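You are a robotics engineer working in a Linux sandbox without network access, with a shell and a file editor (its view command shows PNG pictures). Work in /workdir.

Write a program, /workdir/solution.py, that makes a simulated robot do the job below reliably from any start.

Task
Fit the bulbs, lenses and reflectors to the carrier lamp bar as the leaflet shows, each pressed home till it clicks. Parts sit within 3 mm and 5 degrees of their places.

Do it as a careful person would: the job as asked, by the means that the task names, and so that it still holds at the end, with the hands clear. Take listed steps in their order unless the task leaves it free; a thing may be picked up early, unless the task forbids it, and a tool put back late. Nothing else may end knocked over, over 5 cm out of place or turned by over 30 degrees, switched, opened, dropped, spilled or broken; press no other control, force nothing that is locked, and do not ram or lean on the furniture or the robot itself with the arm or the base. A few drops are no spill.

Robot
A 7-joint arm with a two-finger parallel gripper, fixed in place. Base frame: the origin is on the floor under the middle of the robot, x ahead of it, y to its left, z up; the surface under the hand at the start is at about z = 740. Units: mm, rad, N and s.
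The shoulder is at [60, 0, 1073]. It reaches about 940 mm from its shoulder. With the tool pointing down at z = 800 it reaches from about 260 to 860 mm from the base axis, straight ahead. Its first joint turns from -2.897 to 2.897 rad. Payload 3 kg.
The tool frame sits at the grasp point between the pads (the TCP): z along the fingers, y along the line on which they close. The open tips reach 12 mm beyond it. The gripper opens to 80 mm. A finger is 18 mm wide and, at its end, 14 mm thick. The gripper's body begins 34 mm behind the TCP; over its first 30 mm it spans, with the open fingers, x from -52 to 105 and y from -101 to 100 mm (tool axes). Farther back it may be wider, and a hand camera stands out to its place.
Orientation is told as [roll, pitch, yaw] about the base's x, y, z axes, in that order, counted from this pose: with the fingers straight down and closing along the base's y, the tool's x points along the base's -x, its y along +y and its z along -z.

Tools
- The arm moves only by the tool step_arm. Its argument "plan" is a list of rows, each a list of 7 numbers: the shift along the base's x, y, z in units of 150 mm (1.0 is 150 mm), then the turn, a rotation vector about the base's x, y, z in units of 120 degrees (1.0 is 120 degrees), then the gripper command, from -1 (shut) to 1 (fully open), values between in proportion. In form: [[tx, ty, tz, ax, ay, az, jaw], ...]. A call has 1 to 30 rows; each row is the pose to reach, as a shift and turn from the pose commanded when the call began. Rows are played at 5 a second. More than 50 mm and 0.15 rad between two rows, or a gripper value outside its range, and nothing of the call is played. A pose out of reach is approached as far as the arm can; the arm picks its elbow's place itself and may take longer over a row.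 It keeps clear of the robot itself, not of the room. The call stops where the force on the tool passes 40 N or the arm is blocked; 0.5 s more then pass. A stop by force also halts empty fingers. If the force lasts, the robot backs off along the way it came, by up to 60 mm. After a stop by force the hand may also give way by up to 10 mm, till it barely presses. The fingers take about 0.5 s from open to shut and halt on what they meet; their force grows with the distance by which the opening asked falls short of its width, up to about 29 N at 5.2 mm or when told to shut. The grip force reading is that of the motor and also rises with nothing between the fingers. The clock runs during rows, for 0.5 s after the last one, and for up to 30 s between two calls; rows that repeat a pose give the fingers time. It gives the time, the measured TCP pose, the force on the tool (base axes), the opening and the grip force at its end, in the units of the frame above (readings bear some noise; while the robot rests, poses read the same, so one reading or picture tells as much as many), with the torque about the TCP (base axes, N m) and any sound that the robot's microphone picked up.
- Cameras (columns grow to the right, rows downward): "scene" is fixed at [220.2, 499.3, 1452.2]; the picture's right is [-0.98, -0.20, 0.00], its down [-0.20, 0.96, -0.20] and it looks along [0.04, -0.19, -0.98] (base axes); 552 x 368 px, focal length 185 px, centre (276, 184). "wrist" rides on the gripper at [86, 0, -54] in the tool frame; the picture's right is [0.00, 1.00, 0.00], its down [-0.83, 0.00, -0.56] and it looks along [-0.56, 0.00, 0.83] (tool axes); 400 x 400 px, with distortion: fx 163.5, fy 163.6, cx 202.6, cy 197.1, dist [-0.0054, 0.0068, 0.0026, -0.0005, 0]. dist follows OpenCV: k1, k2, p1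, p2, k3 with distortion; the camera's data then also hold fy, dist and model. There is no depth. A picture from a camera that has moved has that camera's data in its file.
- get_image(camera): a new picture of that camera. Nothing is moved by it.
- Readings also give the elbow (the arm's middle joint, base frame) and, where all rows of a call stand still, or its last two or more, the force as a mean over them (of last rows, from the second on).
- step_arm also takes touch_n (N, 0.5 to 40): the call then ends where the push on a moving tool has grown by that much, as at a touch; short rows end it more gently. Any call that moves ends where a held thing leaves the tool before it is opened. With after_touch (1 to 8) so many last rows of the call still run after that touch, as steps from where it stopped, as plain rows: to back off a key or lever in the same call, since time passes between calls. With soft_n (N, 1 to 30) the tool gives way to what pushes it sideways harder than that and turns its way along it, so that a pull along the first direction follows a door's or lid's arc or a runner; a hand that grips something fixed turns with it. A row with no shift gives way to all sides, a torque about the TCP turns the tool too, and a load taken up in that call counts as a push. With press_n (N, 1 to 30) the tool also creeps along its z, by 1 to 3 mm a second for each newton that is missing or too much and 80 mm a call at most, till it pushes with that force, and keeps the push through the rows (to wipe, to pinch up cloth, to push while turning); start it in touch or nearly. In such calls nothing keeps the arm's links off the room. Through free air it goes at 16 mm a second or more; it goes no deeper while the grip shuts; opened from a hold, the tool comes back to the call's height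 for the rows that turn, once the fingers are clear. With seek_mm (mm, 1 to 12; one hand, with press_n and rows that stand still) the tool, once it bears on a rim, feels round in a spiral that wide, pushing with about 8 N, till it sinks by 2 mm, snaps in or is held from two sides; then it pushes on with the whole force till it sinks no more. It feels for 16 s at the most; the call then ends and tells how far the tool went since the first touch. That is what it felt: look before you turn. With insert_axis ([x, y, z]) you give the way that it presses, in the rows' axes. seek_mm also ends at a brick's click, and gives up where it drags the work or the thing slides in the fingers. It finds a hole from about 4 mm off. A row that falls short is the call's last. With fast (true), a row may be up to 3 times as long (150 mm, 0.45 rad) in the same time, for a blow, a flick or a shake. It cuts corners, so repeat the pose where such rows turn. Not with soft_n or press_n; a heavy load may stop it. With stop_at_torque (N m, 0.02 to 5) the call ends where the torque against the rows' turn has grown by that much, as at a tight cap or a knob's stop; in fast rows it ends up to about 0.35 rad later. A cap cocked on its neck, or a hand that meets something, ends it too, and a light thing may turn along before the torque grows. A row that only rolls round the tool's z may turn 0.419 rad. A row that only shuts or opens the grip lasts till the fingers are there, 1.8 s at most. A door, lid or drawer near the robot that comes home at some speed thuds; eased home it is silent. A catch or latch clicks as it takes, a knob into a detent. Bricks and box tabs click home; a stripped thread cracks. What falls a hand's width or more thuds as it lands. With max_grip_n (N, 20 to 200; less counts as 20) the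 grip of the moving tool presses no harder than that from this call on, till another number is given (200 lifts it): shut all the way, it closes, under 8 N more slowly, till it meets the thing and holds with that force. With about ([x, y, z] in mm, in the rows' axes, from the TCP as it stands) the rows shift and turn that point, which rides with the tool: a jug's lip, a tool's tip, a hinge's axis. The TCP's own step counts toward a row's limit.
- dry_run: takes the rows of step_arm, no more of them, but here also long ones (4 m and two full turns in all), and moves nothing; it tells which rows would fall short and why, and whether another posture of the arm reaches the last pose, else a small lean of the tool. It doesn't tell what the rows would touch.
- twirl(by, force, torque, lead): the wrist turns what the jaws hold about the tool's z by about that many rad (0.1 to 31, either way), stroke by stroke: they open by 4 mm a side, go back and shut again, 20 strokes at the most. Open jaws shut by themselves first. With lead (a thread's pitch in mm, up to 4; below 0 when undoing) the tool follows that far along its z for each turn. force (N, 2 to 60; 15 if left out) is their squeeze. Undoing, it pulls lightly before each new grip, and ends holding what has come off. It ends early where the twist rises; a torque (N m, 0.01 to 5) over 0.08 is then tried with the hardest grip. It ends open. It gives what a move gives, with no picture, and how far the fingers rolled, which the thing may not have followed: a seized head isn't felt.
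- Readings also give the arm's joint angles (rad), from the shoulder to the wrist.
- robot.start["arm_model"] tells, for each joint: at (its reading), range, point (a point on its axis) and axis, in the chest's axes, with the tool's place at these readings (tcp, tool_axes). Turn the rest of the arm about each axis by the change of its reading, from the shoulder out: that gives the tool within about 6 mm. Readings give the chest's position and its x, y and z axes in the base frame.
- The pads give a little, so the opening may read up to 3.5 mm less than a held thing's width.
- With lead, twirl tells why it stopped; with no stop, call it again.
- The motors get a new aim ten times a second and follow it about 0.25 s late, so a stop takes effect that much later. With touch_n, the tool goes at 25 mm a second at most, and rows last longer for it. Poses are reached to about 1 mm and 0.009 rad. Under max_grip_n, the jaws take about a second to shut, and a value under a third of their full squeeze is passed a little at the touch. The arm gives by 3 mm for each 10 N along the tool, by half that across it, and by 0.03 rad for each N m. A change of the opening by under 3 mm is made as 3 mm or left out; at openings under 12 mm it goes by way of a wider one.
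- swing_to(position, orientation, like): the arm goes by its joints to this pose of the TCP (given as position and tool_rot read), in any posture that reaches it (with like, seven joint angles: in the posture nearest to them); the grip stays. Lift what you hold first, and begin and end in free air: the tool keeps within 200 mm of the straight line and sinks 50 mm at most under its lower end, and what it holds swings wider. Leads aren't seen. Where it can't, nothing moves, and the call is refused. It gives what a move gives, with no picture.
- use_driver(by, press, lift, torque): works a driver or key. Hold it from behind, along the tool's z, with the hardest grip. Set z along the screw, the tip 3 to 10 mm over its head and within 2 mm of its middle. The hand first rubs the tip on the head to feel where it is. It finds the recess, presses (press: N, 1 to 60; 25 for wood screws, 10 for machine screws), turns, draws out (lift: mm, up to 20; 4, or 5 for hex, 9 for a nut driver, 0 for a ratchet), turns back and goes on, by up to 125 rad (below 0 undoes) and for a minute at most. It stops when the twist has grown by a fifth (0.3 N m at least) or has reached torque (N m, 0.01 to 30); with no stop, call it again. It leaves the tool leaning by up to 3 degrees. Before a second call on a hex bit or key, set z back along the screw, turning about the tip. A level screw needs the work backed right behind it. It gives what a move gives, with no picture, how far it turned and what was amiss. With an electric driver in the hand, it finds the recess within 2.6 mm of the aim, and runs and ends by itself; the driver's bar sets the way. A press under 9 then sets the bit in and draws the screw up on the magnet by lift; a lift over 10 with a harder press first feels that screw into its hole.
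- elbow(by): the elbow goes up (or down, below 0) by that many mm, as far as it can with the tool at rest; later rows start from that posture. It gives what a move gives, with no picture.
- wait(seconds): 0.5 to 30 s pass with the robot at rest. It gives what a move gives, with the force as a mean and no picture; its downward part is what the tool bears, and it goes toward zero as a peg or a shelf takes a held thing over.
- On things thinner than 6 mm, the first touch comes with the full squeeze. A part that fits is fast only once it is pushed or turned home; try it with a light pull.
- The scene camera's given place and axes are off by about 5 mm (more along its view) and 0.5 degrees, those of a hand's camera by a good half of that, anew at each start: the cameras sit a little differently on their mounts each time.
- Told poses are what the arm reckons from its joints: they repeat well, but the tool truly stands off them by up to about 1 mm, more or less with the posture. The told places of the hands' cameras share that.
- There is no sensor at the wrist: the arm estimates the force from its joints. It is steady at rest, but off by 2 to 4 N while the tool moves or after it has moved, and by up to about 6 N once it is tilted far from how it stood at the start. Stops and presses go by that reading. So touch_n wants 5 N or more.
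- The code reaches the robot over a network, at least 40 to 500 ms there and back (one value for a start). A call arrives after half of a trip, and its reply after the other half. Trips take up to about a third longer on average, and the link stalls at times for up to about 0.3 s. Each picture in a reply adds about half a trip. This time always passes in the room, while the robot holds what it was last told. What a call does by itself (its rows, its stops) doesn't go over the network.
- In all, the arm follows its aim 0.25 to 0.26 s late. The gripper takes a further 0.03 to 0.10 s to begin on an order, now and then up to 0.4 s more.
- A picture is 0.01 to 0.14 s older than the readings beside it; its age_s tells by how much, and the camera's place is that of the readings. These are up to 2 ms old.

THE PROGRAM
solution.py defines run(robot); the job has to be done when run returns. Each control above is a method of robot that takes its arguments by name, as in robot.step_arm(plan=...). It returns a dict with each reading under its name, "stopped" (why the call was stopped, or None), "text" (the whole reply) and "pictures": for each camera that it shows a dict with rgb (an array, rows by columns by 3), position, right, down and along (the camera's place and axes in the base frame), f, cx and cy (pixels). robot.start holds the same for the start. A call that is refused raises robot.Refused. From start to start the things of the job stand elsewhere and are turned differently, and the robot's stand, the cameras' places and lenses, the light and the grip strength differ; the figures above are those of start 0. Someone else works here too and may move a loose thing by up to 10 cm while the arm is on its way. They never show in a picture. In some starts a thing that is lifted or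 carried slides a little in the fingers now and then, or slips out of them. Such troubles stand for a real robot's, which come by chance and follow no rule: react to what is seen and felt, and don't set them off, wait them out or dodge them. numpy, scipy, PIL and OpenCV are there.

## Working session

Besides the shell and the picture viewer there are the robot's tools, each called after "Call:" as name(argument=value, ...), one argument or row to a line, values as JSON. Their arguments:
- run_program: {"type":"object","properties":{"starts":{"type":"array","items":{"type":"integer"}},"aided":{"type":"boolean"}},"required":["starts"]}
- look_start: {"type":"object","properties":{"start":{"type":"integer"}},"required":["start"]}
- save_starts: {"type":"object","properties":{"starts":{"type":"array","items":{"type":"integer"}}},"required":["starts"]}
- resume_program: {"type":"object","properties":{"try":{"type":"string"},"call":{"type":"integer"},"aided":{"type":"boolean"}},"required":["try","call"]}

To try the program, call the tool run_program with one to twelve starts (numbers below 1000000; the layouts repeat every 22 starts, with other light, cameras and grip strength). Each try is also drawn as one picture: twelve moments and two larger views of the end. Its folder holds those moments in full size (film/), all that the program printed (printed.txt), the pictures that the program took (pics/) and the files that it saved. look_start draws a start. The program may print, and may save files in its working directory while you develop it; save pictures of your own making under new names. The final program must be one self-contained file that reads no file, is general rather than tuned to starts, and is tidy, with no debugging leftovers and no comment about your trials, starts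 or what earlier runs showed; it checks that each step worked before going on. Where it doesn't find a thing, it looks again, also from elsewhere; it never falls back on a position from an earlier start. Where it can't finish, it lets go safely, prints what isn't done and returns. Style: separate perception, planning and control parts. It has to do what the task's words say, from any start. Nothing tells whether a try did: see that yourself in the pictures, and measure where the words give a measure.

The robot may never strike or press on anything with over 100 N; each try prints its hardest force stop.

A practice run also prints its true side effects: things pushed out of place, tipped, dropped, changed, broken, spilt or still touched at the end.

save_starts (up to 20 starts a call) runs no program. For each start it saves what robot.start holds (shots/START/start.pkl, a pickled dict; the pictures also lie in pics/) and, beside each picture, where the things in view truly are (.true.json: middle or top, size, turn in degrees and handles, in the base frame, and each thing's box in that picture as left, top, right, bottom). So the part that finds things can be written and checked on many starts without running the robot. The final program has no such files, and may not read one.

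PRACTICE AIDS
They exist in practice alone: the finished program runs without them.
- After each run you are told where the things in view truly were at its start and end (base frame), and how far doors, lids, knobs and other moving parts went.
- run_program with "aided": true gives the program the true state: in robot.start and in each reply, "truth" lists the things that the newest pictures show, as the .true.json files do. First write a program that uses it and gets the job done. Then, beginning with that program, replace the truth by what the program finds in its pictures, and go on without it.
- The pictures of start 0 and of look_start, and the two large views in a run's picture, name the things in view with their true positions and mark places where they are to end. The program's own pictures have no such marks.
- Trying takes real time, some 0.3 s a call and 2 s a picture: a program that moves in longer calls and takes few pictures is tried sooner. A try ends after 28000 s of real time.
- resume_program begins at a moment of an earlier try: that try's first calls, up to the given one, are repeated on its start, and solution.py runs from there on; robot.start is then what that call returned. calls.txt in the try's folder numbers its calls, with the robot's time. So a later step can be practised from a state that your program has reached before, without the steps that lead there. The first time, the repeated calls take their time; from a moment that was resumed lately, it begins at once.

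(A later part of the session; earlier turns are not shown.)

```bash
cd /workdir && grep -E '^(=|!|> (fit|move_part|make_ready|search|recover|clear_away|drag|lay))' runs/013_start2/log.txt | cut -c1-190; echo; grep -n -i 'stop\|force' runs/013_start2/log.txt | cut -c1-260 | head -40
```

```text
= survey bar [382.4, 533.0, 739.8] -48.3 mount [-1.5, 0.1, -2.8] leaflet [517.0, 571.0, 740.0] 211 blocks 4 [('large bulb', 0.9), ('red lens', 0.95), ('amber lens', 0.98), ('red lens', 0.96)
> fit amber bulb -1
= inspect True amber bulb [323.6, 450.9, 749.3] q0.92 ('err', [0.6, 0.9, 0.3], -1, 91)
> make_ready ('amber bulb', [323.6, 450.9, 749.3], 44, 'q0.92') -1
> move_part ('amber bulb', [323.6, 450.9, 749.3], 44, 'q0.92')
= held lifted amber bulb ([4.4, 0.1, 0.0], 'world', [-3.2, -3.0, -0.0], 'tilt', 91)
> lay ('cost 0.9', [656.7, 50.4, 753.1], 'z', [0.0, 0.0, -1.0], 31)
= held moved amber bulb ([4.3, -0.7, 0.2], 'world', [-4.2, -1.0, -0.2], 'tilt', 91)
= inspect True amber bulb [349.9, 376.2, 749.3] q0.77 ('err', [0.9, 2.2, 0.3], 81, 91)
> make_ready ('amber bulb', [349.9, 376.2, 749.3], -44, 'q0.77') -1
> move_part ('amber bulb', [349.9, 376.2, 749.3], -44, 'q0.77')
= held lifted amber bulb ([-0.8, 0.3, -0.3], 'world', [-0.8, 0.4, 0.3], 'tilt', 91)
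> lay ('cost 0.4', [442.2, 128.5, 757.1], 'z', [0.0, 0.0, -1.0], 31)
= held moved amber bulb ([-1.4, 0.1, 0.4], 'world', [0.5, 1.4, -0.4], 'tilt', 91)
= inspect True amber bulb [445.2, 134.1, 749.3] q0.85 ('err', [1.2, 0.1, 0.3], 79, 91)
= held lifted amber bulb ([-0.7, -0.4, -1.0], 'world', [-0.9, -0.8, 0.3], 'tilt', 92)
= held moved amber bulb ([-0.1, -0.5, -0.0], 'world', [0.4, -0.3, 0.1], 'tilt', 2)
= insert amber bulb (True, -0.11630479200516675) off [-0.6, 0.3, -0.1]
> fit large bulb -1
= inspect True large bulb [161.0, 562.0, 749.3] q0.95 ('err', [-0.0, 1.0, 0.3], -83, 91)
= held lifted large bulb ([0.9, -0.1, 0.0], 'world', [-0.2, -0.7, 0.6], 'tilt', 91)
= held moved large bulb ([0.2, 0.9, -0.1], 'world', [0.2, -0.9, -0.1], 'tilt', 1)
= insert large bulb (True, 0.6800698760646355) off [-0.3, -0.2, 0.8]
> fit small bulb -1
= inspect True small bulb [197.5, 334.8, 746.8] q0.89 ('err', [0.5, 0.8, -0.2], 2, 89)
= held lifted small bulb ([0.6, 1.2, 0.2], 'world', [-0.1, -1.3, 0.2], 'tilt', 89)
= held moved small bulb ([0.7, 1.0, -0.1], 'world', [0.6, -0.9, -0.4], 'tilt', 2)
= insert small bulb (True, 0.9303546955826505) off [-0.2, 0.3, 0.9]
> fit amber bulb 1
= inspect True amber bulb [648.1, 54.5, 749.3] q0.91 ('err', [1.1, 0.5, -0.7], -88, 91)
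= held lifted amber bulb ([0.9, 0.2, 0.2], 'world', [-0.8, 0.2, 0.4], 'tilt', 91)
= held moved amber bulb ([1.0, 0.5, 0.5], 'world', [0.1, -0.6, -1.1], 'tilt', 1)
= insert amber bulb (True, 1.2734456360675495) off [-0.1, -0.2, 1.3]
> fit large bulb 1
= inspect True large bulb [575.9, 144.7, 749.3] q0.94 ('err', [0.9, 0.7, 0.3], 82, 91)
> make_ready ('large bulb', [575.9, 144.7, 749.3], 74, 'q0.94') 1
> move_part ('large bulb', [575.9, 144.7, 749.3], 74, 'q0.94')
= held lifted large bulb ([-0.1, -0.3, -0.0], 'world', [-0.4, -0.0, -0.0], 'tilt', 91)
> lay ('cost -1.6', [651.6, 55.3, 755.2], 'z', [-0.03, 0.34, -0.94], 31)
= held moved large bulb ([0.1, -0.3, 0.0], 'world', [-0.3, 0.0, 0.0], 'tilt', 91)
= inspect True large bulb [651.7, 50.0, 749.3] q0.92 ('err', [0.7, -0.0, -0.7], 81, 91)
= held lifted large bulb ([0.1, 0.7, 0.6], 'world', [-0.7, -0.5, -0.4], 'tilt', 91)
= held moved large bulb ([0.1, -1.0, -0.3], 'world', [-0.3, -1.0, 0.1], 'tilt', 1)
= insert large bulb (True, 0.5633550812482326) off [-0.3, 0.3, 0.6]
> fit small bulb 1
= inspect True small bulb [253.2, 300.0, 746.8] q0.90 ('err', [0.2, 1.0, -0.2], 4, 89)
= held lifted small bulb ([0.2, 1.3, 0.6], 'world', [0.1, -1.4, -0.4], 'tilt', 89)
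= held moved small bulb ([0.2, -0.5, 0.3], 'world', [0.1, -0.5, -0.4], 'tilt', 2)
= insert small bulb (True, 0.7957068339916304) off [-0.1, 0.1, 0.8]
> fit amber lens -1
= inspect True amber lens [29.8, 717.7, 764.8] q0.92 ('err', [1.8, 4.7, -0.2], 0, 0)
= held lifted amber lens ([3.9, -0.5, -0.4], 'world', [-0.9, -3.8, 0.4], 'tilt', 0)
= held moved amber lens ([4.9, -0.2, -0.2], 'world', [3.4, -3.6, 0.2], 'tilt', 0)
= insert amber lens (True, -0.10034680641615523) off [-3.2, 3.0, -0.1]
> fit red lens -1
= inspect True red lens [530.2, 228.7, 764.8] q0.96 ('err', [1.2, 0.7, -0.2], 0, 0)
= held lifted red lens ([0.1, -0.8, -0.5], 'world', [-0.7, -0.4, 0.5], 'tilt', 0)
= held moved red lens ([0.7, 0.4, -0.1], 'world', [0.1, -0.8, 0.1], 'tilt', 0)
= insert red lens (True, 0.2991765734489036) off [-0.5, -0.0, 0.3]
> fit reflector -1
= inspect True red lens [-22.6, 614.6, 764.8] q0.97 ('err', [0.4, 0.6, -0.2], 0, 0)
= inspect True reflector [76.9, 435.2, 745.8] q0.94 ('err', [1.9, 2.2, -0.2], -4, 0)
> make_ready ('reflector', [76.9, 435.2, 745.8], 0, 'q0.94') -1
> move_part ('reflector', [76.9, 435.2, 745.8], 0, 'q0.94')
= held lifted reflector ([-2.3, 1.1, -1.9], 'world', [-1.3, -2.8, 0.5], 'tilt', 0)
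> lay ('cost -1.7', [130.2, 575.9, 755.8], 'z', [0.5, -0.06, -0.87], 64)
= held moved reflector ([-2.1, 0.3, -1.5], 'world', [-2.5, 0.0, 0.3], 'tilt', 0)
= inspect True reflector [129.1, 577.2, 745.8] q0.93 ('err', [1.1, 1.2, -0.2], 48, 0)
= held lifted reflector ([0.6, -0.2, -0.2], 'world', [0.4, -0.4, 0.2], 'tilt', 0)
= held moved reflector ([0.8, 0.3, -0.2], 'world', [0.3, -0.8, 0.2], 'tilt', 1)
= insert reflector (True, 0.002975409934151685) off [-0.3, 0.2, 0.1]
> fit amber lens 1
= inspect True amber lens [658.0, 219.3, 764.8] q0.89 ('err', [1.0, 1.3, -0.2], 0, 0)
= held lifted amber lens ([1.5, 0.2, -0.4], 'world', [-1.1, -1.0, 0.4], 'tilt', 0)
= held moved amber lens ([1.5, 0.9, -0.5], 'world', [0.3, -1.7, 0.5], 'tilt', 0)
= insert amber lens (True, -0.0006497482991107972) off [-0.8, 1.2, -0.0]
> fit red lens 1
= inspect True red lens [-22.7, 614.5, 764.8] q0.96 ('err', [0.3, 0.5, -0.2], 0, 0)
= held lifted red lens ([0.8, -0.3, -0.6], 'world', [-0.3, -0.8, 0.6], 'tilt', 0)
= held moved red lens ([0.1, -0.4, -0.4], 'world', [-0.4, -0.1, 0.4], 'tilt', 0)
= insert red lens (True, 0.100896317996785) off [0.3, -0.1, 0.1]
> fit reflector 1
= inspect True reflector [553.3, 1.1, 745.8] q0.93 ('err', [2.3, 1.1, -0.2], 24, 0)
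= held lifted reflector ([3.1, 0.4, -0.2], 'world', [-3.1, 0.4, 0.2], 'tilt', 0)
= held moved reflector ([2.9, 0.2, -0.3], 'world', [1.8, -2.3, 0.3], 'tilt', 1)
= insert reflector (True, -0.5) off [-2.0, 1.5, -0.5]

114:  #92 160s step_ by [-0.2, 0.0, -15.1] {'touch_n': 5.0} p [207.2, 719.1, 797.1] F [1.0, -0.9, 0.7] w 17.7 q [2.2, 1.2, -0.8, 1.8, 0.4, -0.0, 0.8] stopped in row 11: the force on the tool changed by as much as was ask {'stopped in row 11': "the force on the
115:  #93 161s step_ by [0.3, -0.4, -2.9] {'touch_n': 5.0} p [207.2, 719.0, 797.0] F [0.6, -1.0, 1.2] w 17.7 q [2.2, 1.2, -0.9, 1.8, 0.4, -0.0, 0.8] stopped in row 2: the force on the tool changed by as much as was aske {'stopped in row 2': "the force on the t
116:  #94 163s step_ by [0.3, -0.3, -2.8] {'touch_n': 5.0} p [207.3, 719.1, 797.1] F [1.0, 0.0, -0.4] w 17.7 q [2.2, 1.2, -0.8, 1.8, 0.4, -0.0, 0.8] stopped in row 2: the force on the tool changed by as much as was aske {'stopped in row 2': "the force on the t
155:  #126 212s step_ by [-0.2, -0.3, -15.5] {'touch_n': 5.0} p [259.0, 679.9, 798.8] F [0.8, 0.4, 2.5] w 17.7 q [1.0, 1.2, 0.1, 0.9, 0.6, 1.5, -2.3] stopped in row 11: the force on the tool changed by as much as was ask {'stopped in row 11': "the force on the
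156:  #127 214s step_ by [0.2, -0.3, -3.8] {'touch_n': 5.0} p [259.3, 679.6, 798.6] F [1.1, -0.2, 3.4] w 17.7 q [1.0, 1.2, 0.1, 0.9, 0.6, 1.5, -2.3] stopped in row 3: the force on the tool changed by as much as was aske {'stopped in row 3': "the force on the t
157:  #128 215s step_ by [-0.1, 0.0, -3.6] {'touch_n': 5.0} p [259.2, 679.8, 798.7] F [0.6, -0.9, 2.4] w 17.7 q [1.0, 1.2, 0.1, 0.9, 0.6, 1.5, -2.3] stopped in row 3: the force on the tool changed by as much as was aske {'stopped in row 3': "the force on the t
195:  #159 264s step_ by [-0.3, -0.3, -14.4] {'touch_n': 5.0} p [290.2, 646.9, 794.7] F [2.8, -0.6, 2.7] w 12.3 q [1.0, 1.1, 0.1, 1.0, 0.6, 1.5, -2.3] stopped in row 10: the force on the tool changed by as much as was ask {'stopped in row 10': "the force on th
196:  #160 265s step_ by [0.2, -0.1, -3.9] {'touch_n': 5.0} p [290.2, 646.9, 794.7] F [1.1, 0.1, 2.2] w 12.3 q [1.0, 1.1, 0.1, 1.0, 0.6, 1.5, -2.3] stopped in row 3: the force on the tool changed by as much as was aske {'stopped in row 3': "the force on the to
197:  #161 267s step_ by [0.2, -0.1, -3.9] {'touch_n': 5.0} p [290.0, 646.5, 794.7] F [1.4, 0.2, 2.0] w 12.3 q [1.0, 1.1, 0.1, 1.0, 0.6, 1.5, -2.3] stopped in row 3: the force on the tool changed by as much as was aske {'stopped in row 3': "the force on the to
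235:  #192 316s step_ by [-0.3, -0.1, -14.2] {'touch_n': 5.0} p [558.6, 340.3, 799.4] F [0.5, 0.2, 2.2] w 17.5 q [0.4, 0.9, 0.1, 1.4, 0.5, 1.5, -2.6] stopped in row 9: the force on the tool changed by as much as was aske {'stopped in row 9': "the force on the 
236:  #193 317s step_ by [-0.0, 0.2, -4.4] {'touch_n': 5.0} p [558.7, 340.4, 799.2] F [0.2, -0.2, 3.3] w 17.5 q [0.4, 0.9, 0.1, 1.4, 0.5, 1.5, -2.6] stopped in row 3: the force on the tool changed by as much as was aske {'stopped in row 3': "the force on the t
237:  #194 318s step_ by [-0.1, 0.1, -4.2] {'touch_n': 5.0} p [558.9, 340.5, 799.2] F [0.0, -0.2, 3.2] w 17.5 q [0.4, 0.9, 0.1, 1.4, 0.5, 1.5, -2.6] stopped in row 3: the force on the tool changed by as much as was aske {'stopped in row 3': "the force on the t
305:  #248 405s step_ by [0.0, 0.1, -14.5] {'touch_n': 5.0} p [506.2, 387.0, 798.5] F [1.4, -0.3, 0.5] w 17.7 q [1.8, 1.0, -0.8, 2.3, 0.5, -0.3, 0.9] stopped in row 10: the force on the tool changed by as much as was ask {'stopped in row 10': "the force on the
306:  #249 407s step_ by [0.0, -0.5, -3.3] {'touch_n': 5.0} p [506.0, 386.6, 798.5] F [1.3, 0.0, 0.2] w 17.7 q [1.8, 1.0, -0.8, 2.3, 0.5, -0.3, 0.9] stopped in row 3: the force on the tool changed by as much as was aske {'stopped in row 3': "the force on the t
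307:  #250 408s step_ by [0.2, -0.1, -3.3] {'touch_n': 5.0} p [506.0, 386.6, 798.5] F [1.3, -0.4, -0.2] w 17.7 q [1.8, 1.0, -0.8, 2.3, 0.5, -0.3, 0.9] stopped in row 3: the force on the tool changed by as much as was aske {'stopped in row 3': "the force on the
347:  #283 460s step_ by [0.1, -0.3, -14.3] {'touch_n': 5.0} p [474.2, 418.8, 794.4] F [1.3, -0.3, 1.4] w 12.3 q [1.9, 1.1, -0.9, 2.3, 0.6, -0.2, 0.9] stopped in row 10: the force on the tool changed by as much as was ask {'stopped in row 10': "the force on th
348:  #284 461s step_ by [0.3, 0.5, -3.7] {'touch_n': 5.0} p [474.2, 418.9, 794.4] F [1.5, -0.2, 0.4] w 12.3 q [1.9, 1.1, -0.9, 2.3, 0.6, -0.2, 0.9] stopped in row 3: the force on the tool changed by as much as was aske {'stopped in row 3': "the force on the t
349:  #285 463s step_ by [0.3, 0.4, -3.7] {'touch_n': 5.0} p [474.2, 419.0, 794.4] F [1.5, 0.0, -0.2] w 12.3 q [1.9, 1.1, -0.9, 2.3, 0.6, -0.2, 0.9] stopped in row 3: the force on the tool changed by as much as was aske {'stopped in row 3': "the force on the t
384:  #313 506s step_ by [0.0, 0.3, -14.9] {'touch_n': 5.0} p [213.0, 723.9, 806.4] F [0.3, -0.9, 0.4] w 54.0 q [1.3, 0.9, 0.1, 1.3, -0.1, 0.9, -0.9] stopped in row 9: the force on the tool changed by as much as was aske {'stopped in row 9': "the force on the 
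385:  #314 507s step_ by [-0.1, -0.6, -7.5] {'touch_n': 5.0} p [212.5, 724.0, 806.6] F [0.5, -0.7, 0.0] w 54.0 q [1.3, 0.9, 0.1, 1.3, -0.1, 0.9, -0.9] stopped in row 4: the force on the tool changed by as much as was aske {'stopped in row 4': "the force on the
386:  #315 509s step_ by [0.4, -0.7, -7.7] {'touch_n': 5.0} p [213.2, 723.9, 806.4] F [1.2, -0.8, 0.2] w 54.0 q [1.3, 0.9, 0.1, 1.3, -0.1, 0.9, -0.9] stopped in row 4: the force on the tool changed by as much as was aske {'stopped in row 4': "the force on the 
387:  #316 521s step_ by [0.0, 0.0, 0.0] {'press_n': 14.0, 'seek_mm': 4.0, 'insert_axis': [0.0, 0.0, -1.0]} p [210.4, 726.2, 801.7] F [-1.1, -1.3, 1.7] w 54.0 q [1.3, 1.0, 0.1, 1.3, -0.1, 0.9, -0.9] stopped in row 3: it sank and bears again, or is held from tw
427:  #349 574s step_ by [0.3, -0.2, -14.5] {'touch_n': 5.0} p [266.4, 663.6, 800.7] F [1.0, -0.8, -0.1] w 54.0 q [1.2, 0.8, 0.1, 1.6, -0.1, 0.8, -1.0] stopped in row 10: the force on the tool changed by as much as was ask {'stopped in row 10': "the force on t
428:  #350 576s step_ by [0.1, -0.4, -3.0] {'touch_n': 5.0} p [266.4, 663.5, 800.7] F [1.2, -1.0, 0.3] w 54.0 q [1.2, 0.8, 0.1, 1.6, -0.1, 0.8, -1.0] stopped in row 3: the force on the tool changed by as much as was aske {'stopped in row 3': "the force on the 
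501:  #407 661s step_ by [-0.3, -0.4, -14.5] {'touch_n': 5.0} p [318.6, 604.8, 778.9] F [0.0, -1.1, 0.8] w 49.8 q [1.2, 0.8, 0.0, 1.8, 0.0, 0.6, -1.1] stopped in row 10: the force on the tool changed by as much as was ask {'stopped in row 10': "the force on th
502:  #408 662s step_ by [0.2, -0.3, -3.0] {'touch_n': 5.0} p [318.6, 604.9, 778.9] F [-0.3, -0.8, 0.5] w 49.8 q [1.2, 0.8, 0.0, 1.8, 0.0, 0.6, -1.1] stopped in row 3: the force on the tool changed by as much as was aske {'stopped in row 3': "the force on the 
503:  #409 664s step_ by [0.2, -0.4, -3.0] {'touch_n': 5.0} p [318.6, 604.9, 778.9] F [0.2, -0.5, 1.0] w 49.8 q [1.2, 0.8, 0.0, 1.8, -0.0, 0.6, -1.1] stopped in row 3: the force on the tool changed by as much as was aske {'stopped in row 3': "the force on the 
540:  #439 707s step_ by [-0.2, 0.1, -14.5] {'touch_n': 5.0} p [551.4, 343.3, 801.5] F [-0.9, 0.0, 0.9] w 54.0 q [0.6, 0.6, 0.0, 2.0, -0.0, 0.6, -1.7] stopped in row 10: the force on the tool changed by as much as was ask {'stopped in row 10': "the force on th
541:  #440 709s step_ by [0.6, -0.6, -2.8] {'touch_n': 5.0} p [551.3, 343.3, 801.5] F [-0.6, 0.4, 0.8] w 54.0 q [0.6, 0.6, 0.0, 2.0, -0.0, 0.6, -1.7] stopped in row 2: the force on the tool changed by as much as was aske {'stopped in row 2': "the force on the 
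542:  #441 710s step_ by [0.7, -0.6, -2.8] {'touch_n': 5.0} p [551.5, 342.9, 801.7] F [0.7, 1.2, 1.4] w 54.0 q [0.6, 0.6, 0.0, 2.0, -0.0, 0.5, -1.7] stopped in row 2: the force on the tool changed by as much as was aske {'stopped in row 2': "the force on the t
579:  #471 757s step_ by [-0.2, 0.8, -14.1] {'touch_n': 5.0} p [498.4, 403.0, 801.0] F [1.5, 0.0, 1.6] w 54.0 q [1.1, 0.6, -0.3, 2.0, 0.3, 0.6, 1.3] stopped in row 10: the force on the tool changed by as much as was ask {'stopped in row 10': "the force on the 
618:  #503 803s step_ by [-0.0, 0.4, -13.7] {'touch_n': 5.0} p [446.1, 461.4, 784.6] F [1.3, -0.3, 0.5] w 50.7 q [0.8, 0.6, 0.0, 2.0, -0.0, 0.5, -1.4] stopped in row 7: the force on the tool changed by as much as was aske {'stopped in row 7': "the force on the
619:  #504 805s step_ by [0.5, -0.3, -8.9] {'touch_n': 5.0} p [446.2, 461.5, 784.6] F [1.3, -0.2, 0.9] w 50.7 q [0.8, 0.6, 0.0, 2.0, -0.0, 0.5, -1.4] stopped in row 3: the force on the tool changed by as much as was aske {'stopped in row 3': "the force on the 
620:  #505 806s step_ by [0.4, -0.4, -8.9] {'touch_n': 5.0} p [446.3, 461.6, 784.6] F [0.7, -0.4, -0.5] w 50.7 q [0.8, 0.6, 0.0, 2.0, -0.0, 0.5, -1.4] stopped in row 3: the force on the tool changed by as much as was aske {'stopped in row 3': "the force on the
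621:  #506 810s step_ by [0.0, 0.0, 0.0] {'press_n': 14.0, 'seek_mm': 4.0, 'insert_axis': [0.0, 0.0, -1.0]} p [444.9, 463.5, 778.1] F [0.6, -0.7, -0.5] w 50.7 q [0.8, 0.6, 0.0, 2.0, -0.1, 0.5, -1.4] stopped in row 3: it sank and bears again, or is held from tw
627:  #512 817s step_ by [-0.4, -0.4, -2.0]  p [444.7, 462.6, 776.7] F [-0.3, -2.5, 1.9] w 50.7 q [0.8, 0.6, 0.0, 2.0, -0.1, 0.5, -1.4] stopped in row 2: the force on the tool passed its limit at 46 N (the  {'heard': 'snap', 'stopped in row 2': 'the force on t
```

```bash
cd /workdir && grep -E '^(=|!|> (fit|move_part|make_ready|search|recover|clear_away|drag|lay))' runs/013_start13/log.txt | cut -c1-190
```

```text
= inspect False amber bulb [456.5, 232.2, 749.5] q0.00 ('err', [109.5, -15.8, 0.5], 23, 91)
= inspect False amber bulb [473.6, 219.9, 749.5] q0.00 ('err', [126.6, -28.1, 0.5], 39, 91)
= inspect False small bulb [165.7, 360.0, 747.0] q0.00 ('err', [-138.3, -127.0, 0.0], -84, 89)
= inspect False small bulb [365.9, 159.9, 747.0] q0.00 ('err', [-168.1, 85.9, 0.0], 11, 89)
= survey bar [447.1, 447.2, 740.0] -45.0 mount [0.2, 5.3, 2.2] leaflet [578.0, 573.0, 740.0] 212 blocks 2 [('large bulb', 0.94), ('reflector', 0.88), ('reflector', 0.96), ('small bulb', 0.92
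> fit amber bulb -1
= inspect True amber bulb [249.9, 359.9, 749.5] q0.86 ('err', [-0.1, -0.1, 0.5], -81, 91)
= held lifted amber bulb ([-0.2, -0.1, -0.5], 'world', [-0.5, -0.0, 0.2], 'tilt', 91)
= held moved amber bulb ([0.8, -0.7, 1.4], 'world', [-0.6, 0.6, -1.6], 'tilt', 2)
= insert amber bulb (True, 1.6582248486395201) off [2.2, 0.7, 1.7]
> fit large bulb -1
= inspect False large bulb [256.8, 264.7, 749.5] q0.00 ('err', [-130.2, 49.7, 0.5], 8, 91)
= inspect True large bulb [386.0, 215.4, 749.5] q0.96 ('err', [-1.0, 0.4, 0.5], 80, 91)
> make_ready ('large bulb', [386.0, 215.4, 749.5], 40, 'q0.96') -1
> move_part ('large bulb', [386.0, 215.4, 749.5], 40, 'q0.96')
= held lifted large bulb ([-2.2, 0.6, -0.5], 'world', [1.8, 1.3, 0.5], 'tilt', 91)
> lay ('cost -0.8', [649.4, 108.6, 753.2], 'z', [0.0, 0.0, -1.0], 31)
= held moved large bulb ([-1.9, -0.0, -0.6], 'world', [1.9, 0.3, 0.6], 'tilt', 91)
= inspect True large bulb [548.1, 208.6, 749.5] q0.95 ('err', [-0.9, 0.6, 0.5], -82, 91)
= held lifted large bulb ([1.2, 0.1, 1.3], 'world', [1.8, 0.3, -0.2], 'tilt', 91)
= held moved large bulb ([0.8, 0.4, 0.5], 'world', [0.2, -0.4, -0.9], 'tilt', 2)
= insert large bulb (True, 2.006621815103813) off [1.3, 0.5, 2.0]
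> fit small bulb -1
= inspect True small bulb [303.6, 487.0, 747.0] q0.91 ('err', [-0.4, 0.0, 0.0], -1, 89)
> make_ready ('small bulb', [303.6, 487.0, 747.0], 36, 'q0.91') -1
> move_part ('small bulb', [303.6, 487.0, 747.0], 36, 'q0.91')
= held lifted small bulb ([1.8, 0.1, -0.4], 'world', [-1.5, -1.0, 0.4], 'tilt', 89)
> lay ('cost -0.9', [65.3, 579.6, 752.9], 'z', [0.0, 0.0, -1.0], 26)
= held moved small bulb ([1.8, 0.4, -0.4], 'world', [-0.4, -1.8, 0.4], 'tilt', 89)
= inspect True small bulb [68.9, 572.7, 747.0] q0.92 ('err', [-0.1, -0.3, 0.0], -88, 89)
= held lifted small bulb ([-0.3, 0.3, -0.2], 'world', [-0.3, 0.4, -0.0], 'tilt', 89)
= held moved small bulb ([-0.7, -0.6, -0.3], 'world', [-0.3, 0.6, 0.7], 'tilt', 1)
= insert small bulb (True, -0.03539800252690384) off [1.4, 0.4, -0.0]
> fit amber bulb 1
= inspect True amber bulb [346.8, 248.5, 749.5] q0.83 ('err', [-0.2, 0.5, 0.5], -1, 91)
= held lifted amber bulb ([1.2, 0.1, 0.7], 'world', [0.4, -1.3, 0.3], 'tilt', 91)
= held moved amber bulb ([0.6, -0.6, 0.4], 'world', [0.5, 0.4, -0.7], 'tilt', 2)
= insert amber bulb (True, 1.2858573111764144) off [0.4, -0.1, 1.4]
> fit large bulb 1
= inspect True large bulb [646.9, 108.6, 749.5] q0.95 ('err', [-0.1, -0.4, -0.5], 81, 91)
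= held lifted large bulb ([0.6, 0.4, -0.1], 'world', [-0.5, 0.3, 0.4], 'tilt', 92)
= held moved large bulb ([-0.2, -0.1, 0.6], 'world', [0.5, 0.4, -0.2], 'tilt', 2)
= insert large bulb (True, 0.39483149680302176) off [0.3, -0.0, 0.4]
> fit small bulb 1
= inspect True small bulb [533.7, 74.3, 747.0] q0.92 ('err', [-0.3, 0.3, 0.0], 4, 89)
= held lifted small bulb ([1.2, -0.4, 0.4], 'world', [1.0, -0.7, 0.5], 'tilt', 89)
= held moved small bulb ([1.2, 0.6, 0.3], 'world', [0.6, 0.5, -1.1], 'tilt', 2)
= insert small bulb (True, 1.477375850086787) off [0.3, 0.1, 1.5]
> fit amber lens -1
= inspect True amber lens [364.1, 773.3, 765.0] q0.88 ('err', [-0.9, 0.3, 0.0], -2, 0)
= held lifted amber lens ([0.4, -0.1, -0.5], 'world', [-0.0, -0.5, 0.4], 'tilt', 0)
= held moved amber lens ([0.5, 0.2, 0.0], 'world', [0.2, -0.5, -0.1], 'tilt', 0)
= insert amber lens (True, -0.1008066992270642) off [0.5, 0.4, -0.1]
> fit red lens -1
= inspect True red lens [147.7, 763.2, 765.0] q0.97 ('err', [-0.3, -0.8, 0.0], 0, 0)
= held lifted red lens ([-0.1, -0.8, -0.3], 'world', [-0.0, 0.8, 0.3], 'tilt', 0)
= held moved red lens ([0.2, -0.0, 0.4], 'world', [0.2, -0.1, -0.4], 'tilt', 0)
= insert red lens (True, 0.2988753808292586) off [0.6, 0.0, 0.3]
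> fit reflector -1
= inspect True reflector [162.2, 523.7, 746.0] q0.93 ('err', [1.2, 0.7, 0.0], 40, 0)
= held lifted reflector ([0.9, 0.0, -0.1], 'world', [-0.2, -0.9, 0.1], 'tilt', 0)
= held moved reflector ([1.2, 0.4, 0.2], 'world', [0.6, -1.1, -0.2], 'tilt', 0)
= insert reflector (True, -0.20146615443889004) off [-0.1, 0.8, -0.2]
> fit amber lens 1
= inspect True amber lens [801.4, 233.7, 765.0] q0.91 ('err', [-0.6, 0.7, 0.0], -1, 0)
= held lifted amber lens ([0.8, -0.5, 0.1], 'world', [1.0, -0.1, -0.1], 'tilt', 0)
= held moved amber lens ([0.4, -0.1, -0.6], 'world', [0.4, -0.2, 0.6], 'tilt', 1)
= insert amber lens (True, 0.09981328223454966) off [0.1, 0.1, 0.1]
> fit red lens 1
= inspect True red lens [903.4, 308.5, 765.0] q0.83 ('err', [0.4, 11.5, 0.0], -9, 0)
> make_ready ('red lens', [903.4, 308.5, 765.0], 101, 'q0.83') 1
> move_part ('red lens', [903.4, 308.5, 765.0], 101, 'q0.83')
> clear_away   ('red lens', [903.4, 308.5, 765.0], 101, 'q0.83')
> drag ('red lens', [903.4, 308.5, 765.0], 101, 'q0.83') ('cost 1.5', [901.7, 307.9, 804.5], 'z', [0.66, 0.24, -0.71], 0.0) 
= inspect True red lens [792.5, 256.9, 765.0] q0.97 ('err', [0.5, -0.1, 0.0], 1, 0)
= held lifted red lens ([1.4, 0.3, 0.2], 'world', [-0.3, 1.4, -0.2], 'tilt', 0)
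= held moved red lens ([1.5, 0.1, 0.5], 'world', [-1.0, 1.2, -0.5], 'tilt', 0)
= insert red lens (True, 0.3962956978367629) off [1.1, -0.9, 0.4]
> fit reflector 1
= inspect True reflector [662.6, 369.3, 746.0] q0.84 ('err', [3.6, 1.3, 0.0], -57, 0)
> make_ready ('reflector', [662.6, 369.3, 746.0], 0, 'q0.84') 1
> move_part ('reflector', [662.6, 369.3, 746.0], 0, 'q0.84')
= held lifted reflector ([-3.2, 0.2, 0.6], 'world', [-3.1, -1.0, -0.0], 'tilt', 0)
> lay ('cost -0.6', [645.4, 79.3, 754.5], 'z', [-0.14, 0.11, -0.98], 64)
= held moved reflector ([-4.0, -0.0, 0.8], 'world', [-3.2, 2.5, -0.1], 'tilt', 0)
= inspect True reflector [644.9, 83.1, 746.0] q0.90 ('err', [1.9, 1.1, 0.0], -5, 0)
= held lifted reflector ([1.9, 0.2, 0.4], 'world', [-1.9, -0.3, -0.4], 'tilt', 0)
= held moved reflector ([2.2, -0.8, -0.1], 'world', [2.1, -1.0, 0.1], 'tilt', 1)
= insert reflector (True, -0.0976920102763188) off [-1.6, 1.8, 0.0]
```

View /workdir/runs/013_start2/film.png

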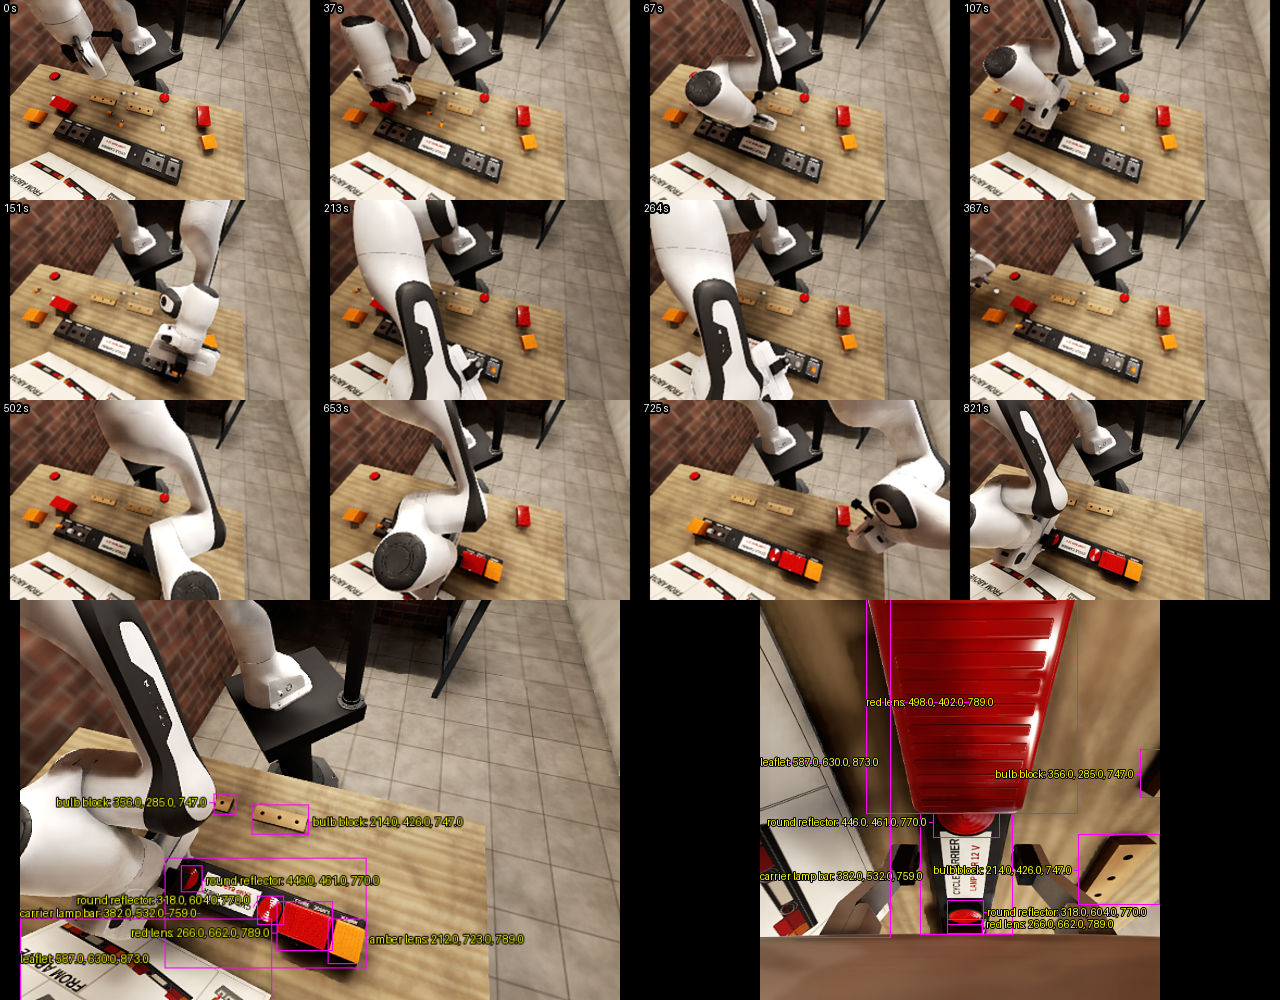

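```bash
cd /workdir && sed -n 615,632p runs/013_start2/log.txt | cut -c1-330 | sed 's/q \[[^]]*\]//'; sed -n 112,122p runs/013_start2/log.txt | cut -c1-200 | sed 's/q \[[^]]*\]//';  sed -n 383,394p runs/013_start2/log.txt | cut -c1-600 | sed 's/q \[[^]]*\]//'
```

```text
> insert [446.6, 461.1, 777.2]
  #501 800s step_ by [0.1, 0.1, -54.9] {'touch_n': 7.0} p [446.8, 460.9, 790.7] F [0.7, 0.4, -0.2] w 50.7   
  #502 801s step_ by [-0.2, 0.2, -0.5]  p [446.6, 460.7, 789.4] F [0.9, 0.3, 0.2] w 50.7   
  #503 803s step_ by [-0.0, 0.4, -13.7] {'touch_n': 5.0} p [446.1, 461.4, 784.6] F [1.3, -0.3, 0.5] w 50.7  stopped in row 7: the force on the tool changed by as much as was aske {'stopped in row 7': "the force on the tool changed by as much as was asked; the commanded pose now lies on the 
  #504 805s step_ by [0.5, -0.3, -8.9] {'touch_n': 5.0} p [446.2, 461.5, 784.6] F [1.3, -0.2, 0.9] w 50.7  stopped in row 3: the force on the tool changed by as much as was aske {'stopped in row 3': "the force on the tool changed by as much as was asked; the commanded pose now lies on the r
  #505 806s step_ by [0.4, -0.4, -8.9] {'touch_n': 5.0} p [446.3, 461.6, 784.6] F [0.7, -0.4, -0.5] w 50.7  stopped in row 3: the force on the tool changed by as much as was aske {'stopped in row 3': "the force on the tool changed by as much as was asked; the commanded pose now lies on the 
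  #506 810s step_ by [0.0, 0.0, 0.0] {'press_n': 14.0, 'seek_mm': 4.0, 'insert_axis': [0.0, 0.0, -1.0]} p [444.9, 463.5, 778.1] F [0.6, -0.7, -0.5] w 50.7  stopped in row 3: it sank and bears again, or is held from two sides;  {'the tool went since the first touch': [-1.8, 1.6, -6.2], 'stop
  #507 811s step_ by [-0.0, -0.1, -2.0]  p [445.1, 463.5, 778.1] F [-0.2, -1.8, 3.5] w 50.7   
  #508 812s step_ by [-0.1, -0.2, -2.0]  p [445.2, 463.5, 778.0] F [-1.6, -3.5, 7.9] w 50.7   
  #509 813s step_ by [-0.2, -0.4, -2.0]  p [445.2, 463.5, 777.9] F [-3.1, -5.1, 12.2] w 50.7   
  #510 814s step_ by [-0.4, -0.5, -2.0]  p [445.3, 463.5, 777.9] F [-2.8, -4.2, 15.6] w 50.7   
  #511 816s step_ by [-0.4, -0.4, -2.0]  p [445.3, 463.4, 777.8] F [-2.6, -3.2, 18.9] w 50.7   
  #512 817s step_ by [-0.4, -0.4, -2.0]  p [444.7, 462.6, 776.7] F [-0.3, -2.5, 1.9] w 50.7  stopped in row 2: the force on the tool passed its limit at 46 N (the  {'heard': 'snap', 'stopped in row 2': 'the force on the tool passed its limit at 46 N (the readings are from after the stop); t
  #513 818s step_ by [-0.1, -0.3, 0.4]  p [444.6, 462.6, 776.7] F [-1.4, -4.1, 3.8] w 50.7   
= insert reflector (True, -0.5) off [-2.0, 1.5, -0.5]
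  #514 820s step_ by [0.0, 0.0, 0.0]  p [445.3, 463.4, 776.6] F [1.8, -0.7, -0.3] w 59.7   
  #515 821s step_ by [0.0, 0.0, 45.0]  p [445.1, 462.8, 821.1] F [0.5, 0.6, -2.0] w 59.9   
  #90 156s step_ by [0.2, 0.1, -41.1] {'touch_n': 7.0} p [207.7, 718.8, 808.1] F [-0.2, 0.0, 1.0] w 17.7   
  #91 157s step_ by [-0.2, -0.1, 0.6]  p [207.7, 718.7, 809.3] F [0.4, -0.2, -0.1] w 17.7   
  #92 160s step_ by [-0.2, 0.0, -15.1] {'touch_n': 5.0} p [207.2, 719.1, 797.1] F [1.0, -0.9, 0.7] w 17.7  stopped in row 11: the force on the tool changed by as
  #93 161s step_ by [0.3, -0.4, -2.9] {'touch_n': 5.0} p [207.2, 719.0, 797.0] F [0.6, -1.0, 1.2] w 17.7  stopped in row 2: the force on the tool changed by as m
  #94 163s step_ by [0.3, -0.3, -2.8] {'touch_n': 5.0} p [207.3, 719.1, 797.1] F [1.0, 0.0, -0.4] w 17.7  stopped in row 2: the force on the tool changed by as m
  #95 164s step_ by [0.1, 0.0, -2.0]  p [207.3, 719.2, 797.0] F [1.2, -0.3, 2.8] w 17.7   
  #96 165s step_ by [0.1, -0.0, -2.0]  p [207.4, 719.4, 796.9] F [-0.1, -1.2, 5.9] w 17.7   
  #97 166s step_ by [-0.1, -0.1, -2.0]  p [207.3, 719.5, 796.8] F [-0.1, -1.9, 9.9] w 17.7   
  #98 167s step_ by [-0.1, -0.2, -2.0]  p [207.1, 719.4, 796.7] F [0.9, -0.8, 13.6] w 17.7   
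  #99 168s step_ by [0.1, -0.1, -2.0]  p [207.0, 719.4, 796.6] F [1.0, -1.3, 17.4] w 17.7   
  #100 170s step_ by [0.1, -0.1, -2.0]  p [206.8, 718.9, 795.6] F [-0.3, -4.8, 19.8] w 17.7   {'heard': 'snap'}
  #312 503s step_ by [-0.2, 0.2, 0.3]  p [212.9, 723.0, 813.8] F [-0.3, -0.8, -0.1] w 54.0   
  #313 506s step_ by [0.0, 0.3, -14.9] {'touch_n': 5.0} p [213.0, 723.9, 806.4] F [0.3, -0.9, 0.4] w 54.0  stopped in row 9: the force on the tool changed by as much as was aske {'stopped in row 9': "the force on the tool changed by as much as was asked; the commanded pose now lies on the row's line, as far along as the tool got"}
  #314 507s step_ by [-0.1, -0.6, -7.5] {'touch_n': 5.0} p [212.5, 724.0, 806.6] F [0.5, -0.7, 0.0] w 54.0  stopped in row 4: the force on the tool changed by as much as was aske {'stopped in row 4': "the force on the tool changed by as much as was asked; the commanded pose now lies on the row's line, as far along as the tool got"}
  #315 509s step_ by [0.4, -0.7, -7.7] {'touch_n': 5.0} p [213.2, 723.9, 806.4] F [1.2, -0.8, 0.2] w 54.0  stopped in row 4: the force on the tool changed by as much as was aske {'stopped in row 4': "the force on the tool changed by as much as was asked; the commanded pose now lies on the row's line, as far along as the tool got"}
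  #316 521s step_ by [0.0, 0.0, 0.0] {'press_n': 14.0, 'seek_mm': 4.0, 'insert_axis': [0.0, 0.0, -1.0]} p [210.4, 726.2, 801.7] F [-1.1, -1.3, 1.7] w 54.0  stopped in row 3: it sank and bears again, or is held from two sides;  {'the tool went since the first touch': [-3.0, 1.7, -4.6], 'stopped in row 3': 'it sank and bears again, or is held from two sides; the commanded pose is now the measured one'}
  #317 523s step_ by [-0.1, -0.1, -2.0]  p [210.3, 726.4, 801.7] F [-1.1, -2.1, 3.8] w 54.0   
  #318 524s step_ by [-0.1, -0.1, -2.0]  p [210.1, 726.6, 801.6] F [-1.4, -3.8, 7.1] w 54.0   
  #319 525s step_ by [-0.1, -0.3, -2.0]  p [210.0, 727.0, 801.5] F [-1.9, -5.7, 10.5] w 54.0   
  #320 526s step_ by [-0.2, -0.5, -2.0]  p [209.9, 726.9, 801.4] F [-2.2, -3.6, 12.8] w 54.0   
  #321 527s step_ by [-0.2, -0.3, -2.0]  p [209.9, 726.9, 801.4] F [-2.5, -5.2, 16.2] w 54.0   
  #322 528s step_ by [-0.2, -0.4, -2.0]  p [209.9, 726.9, 801.3] F [-1.6, -4.2, 19.7] w 54.0   
  #323 530s step_ by [-0.1, -0.3, -2.0]  p [209.7, 726.3, 800.3] F [-2.2, -6.6, 22.3] w 54.0   {'heard': 'snap'}
```

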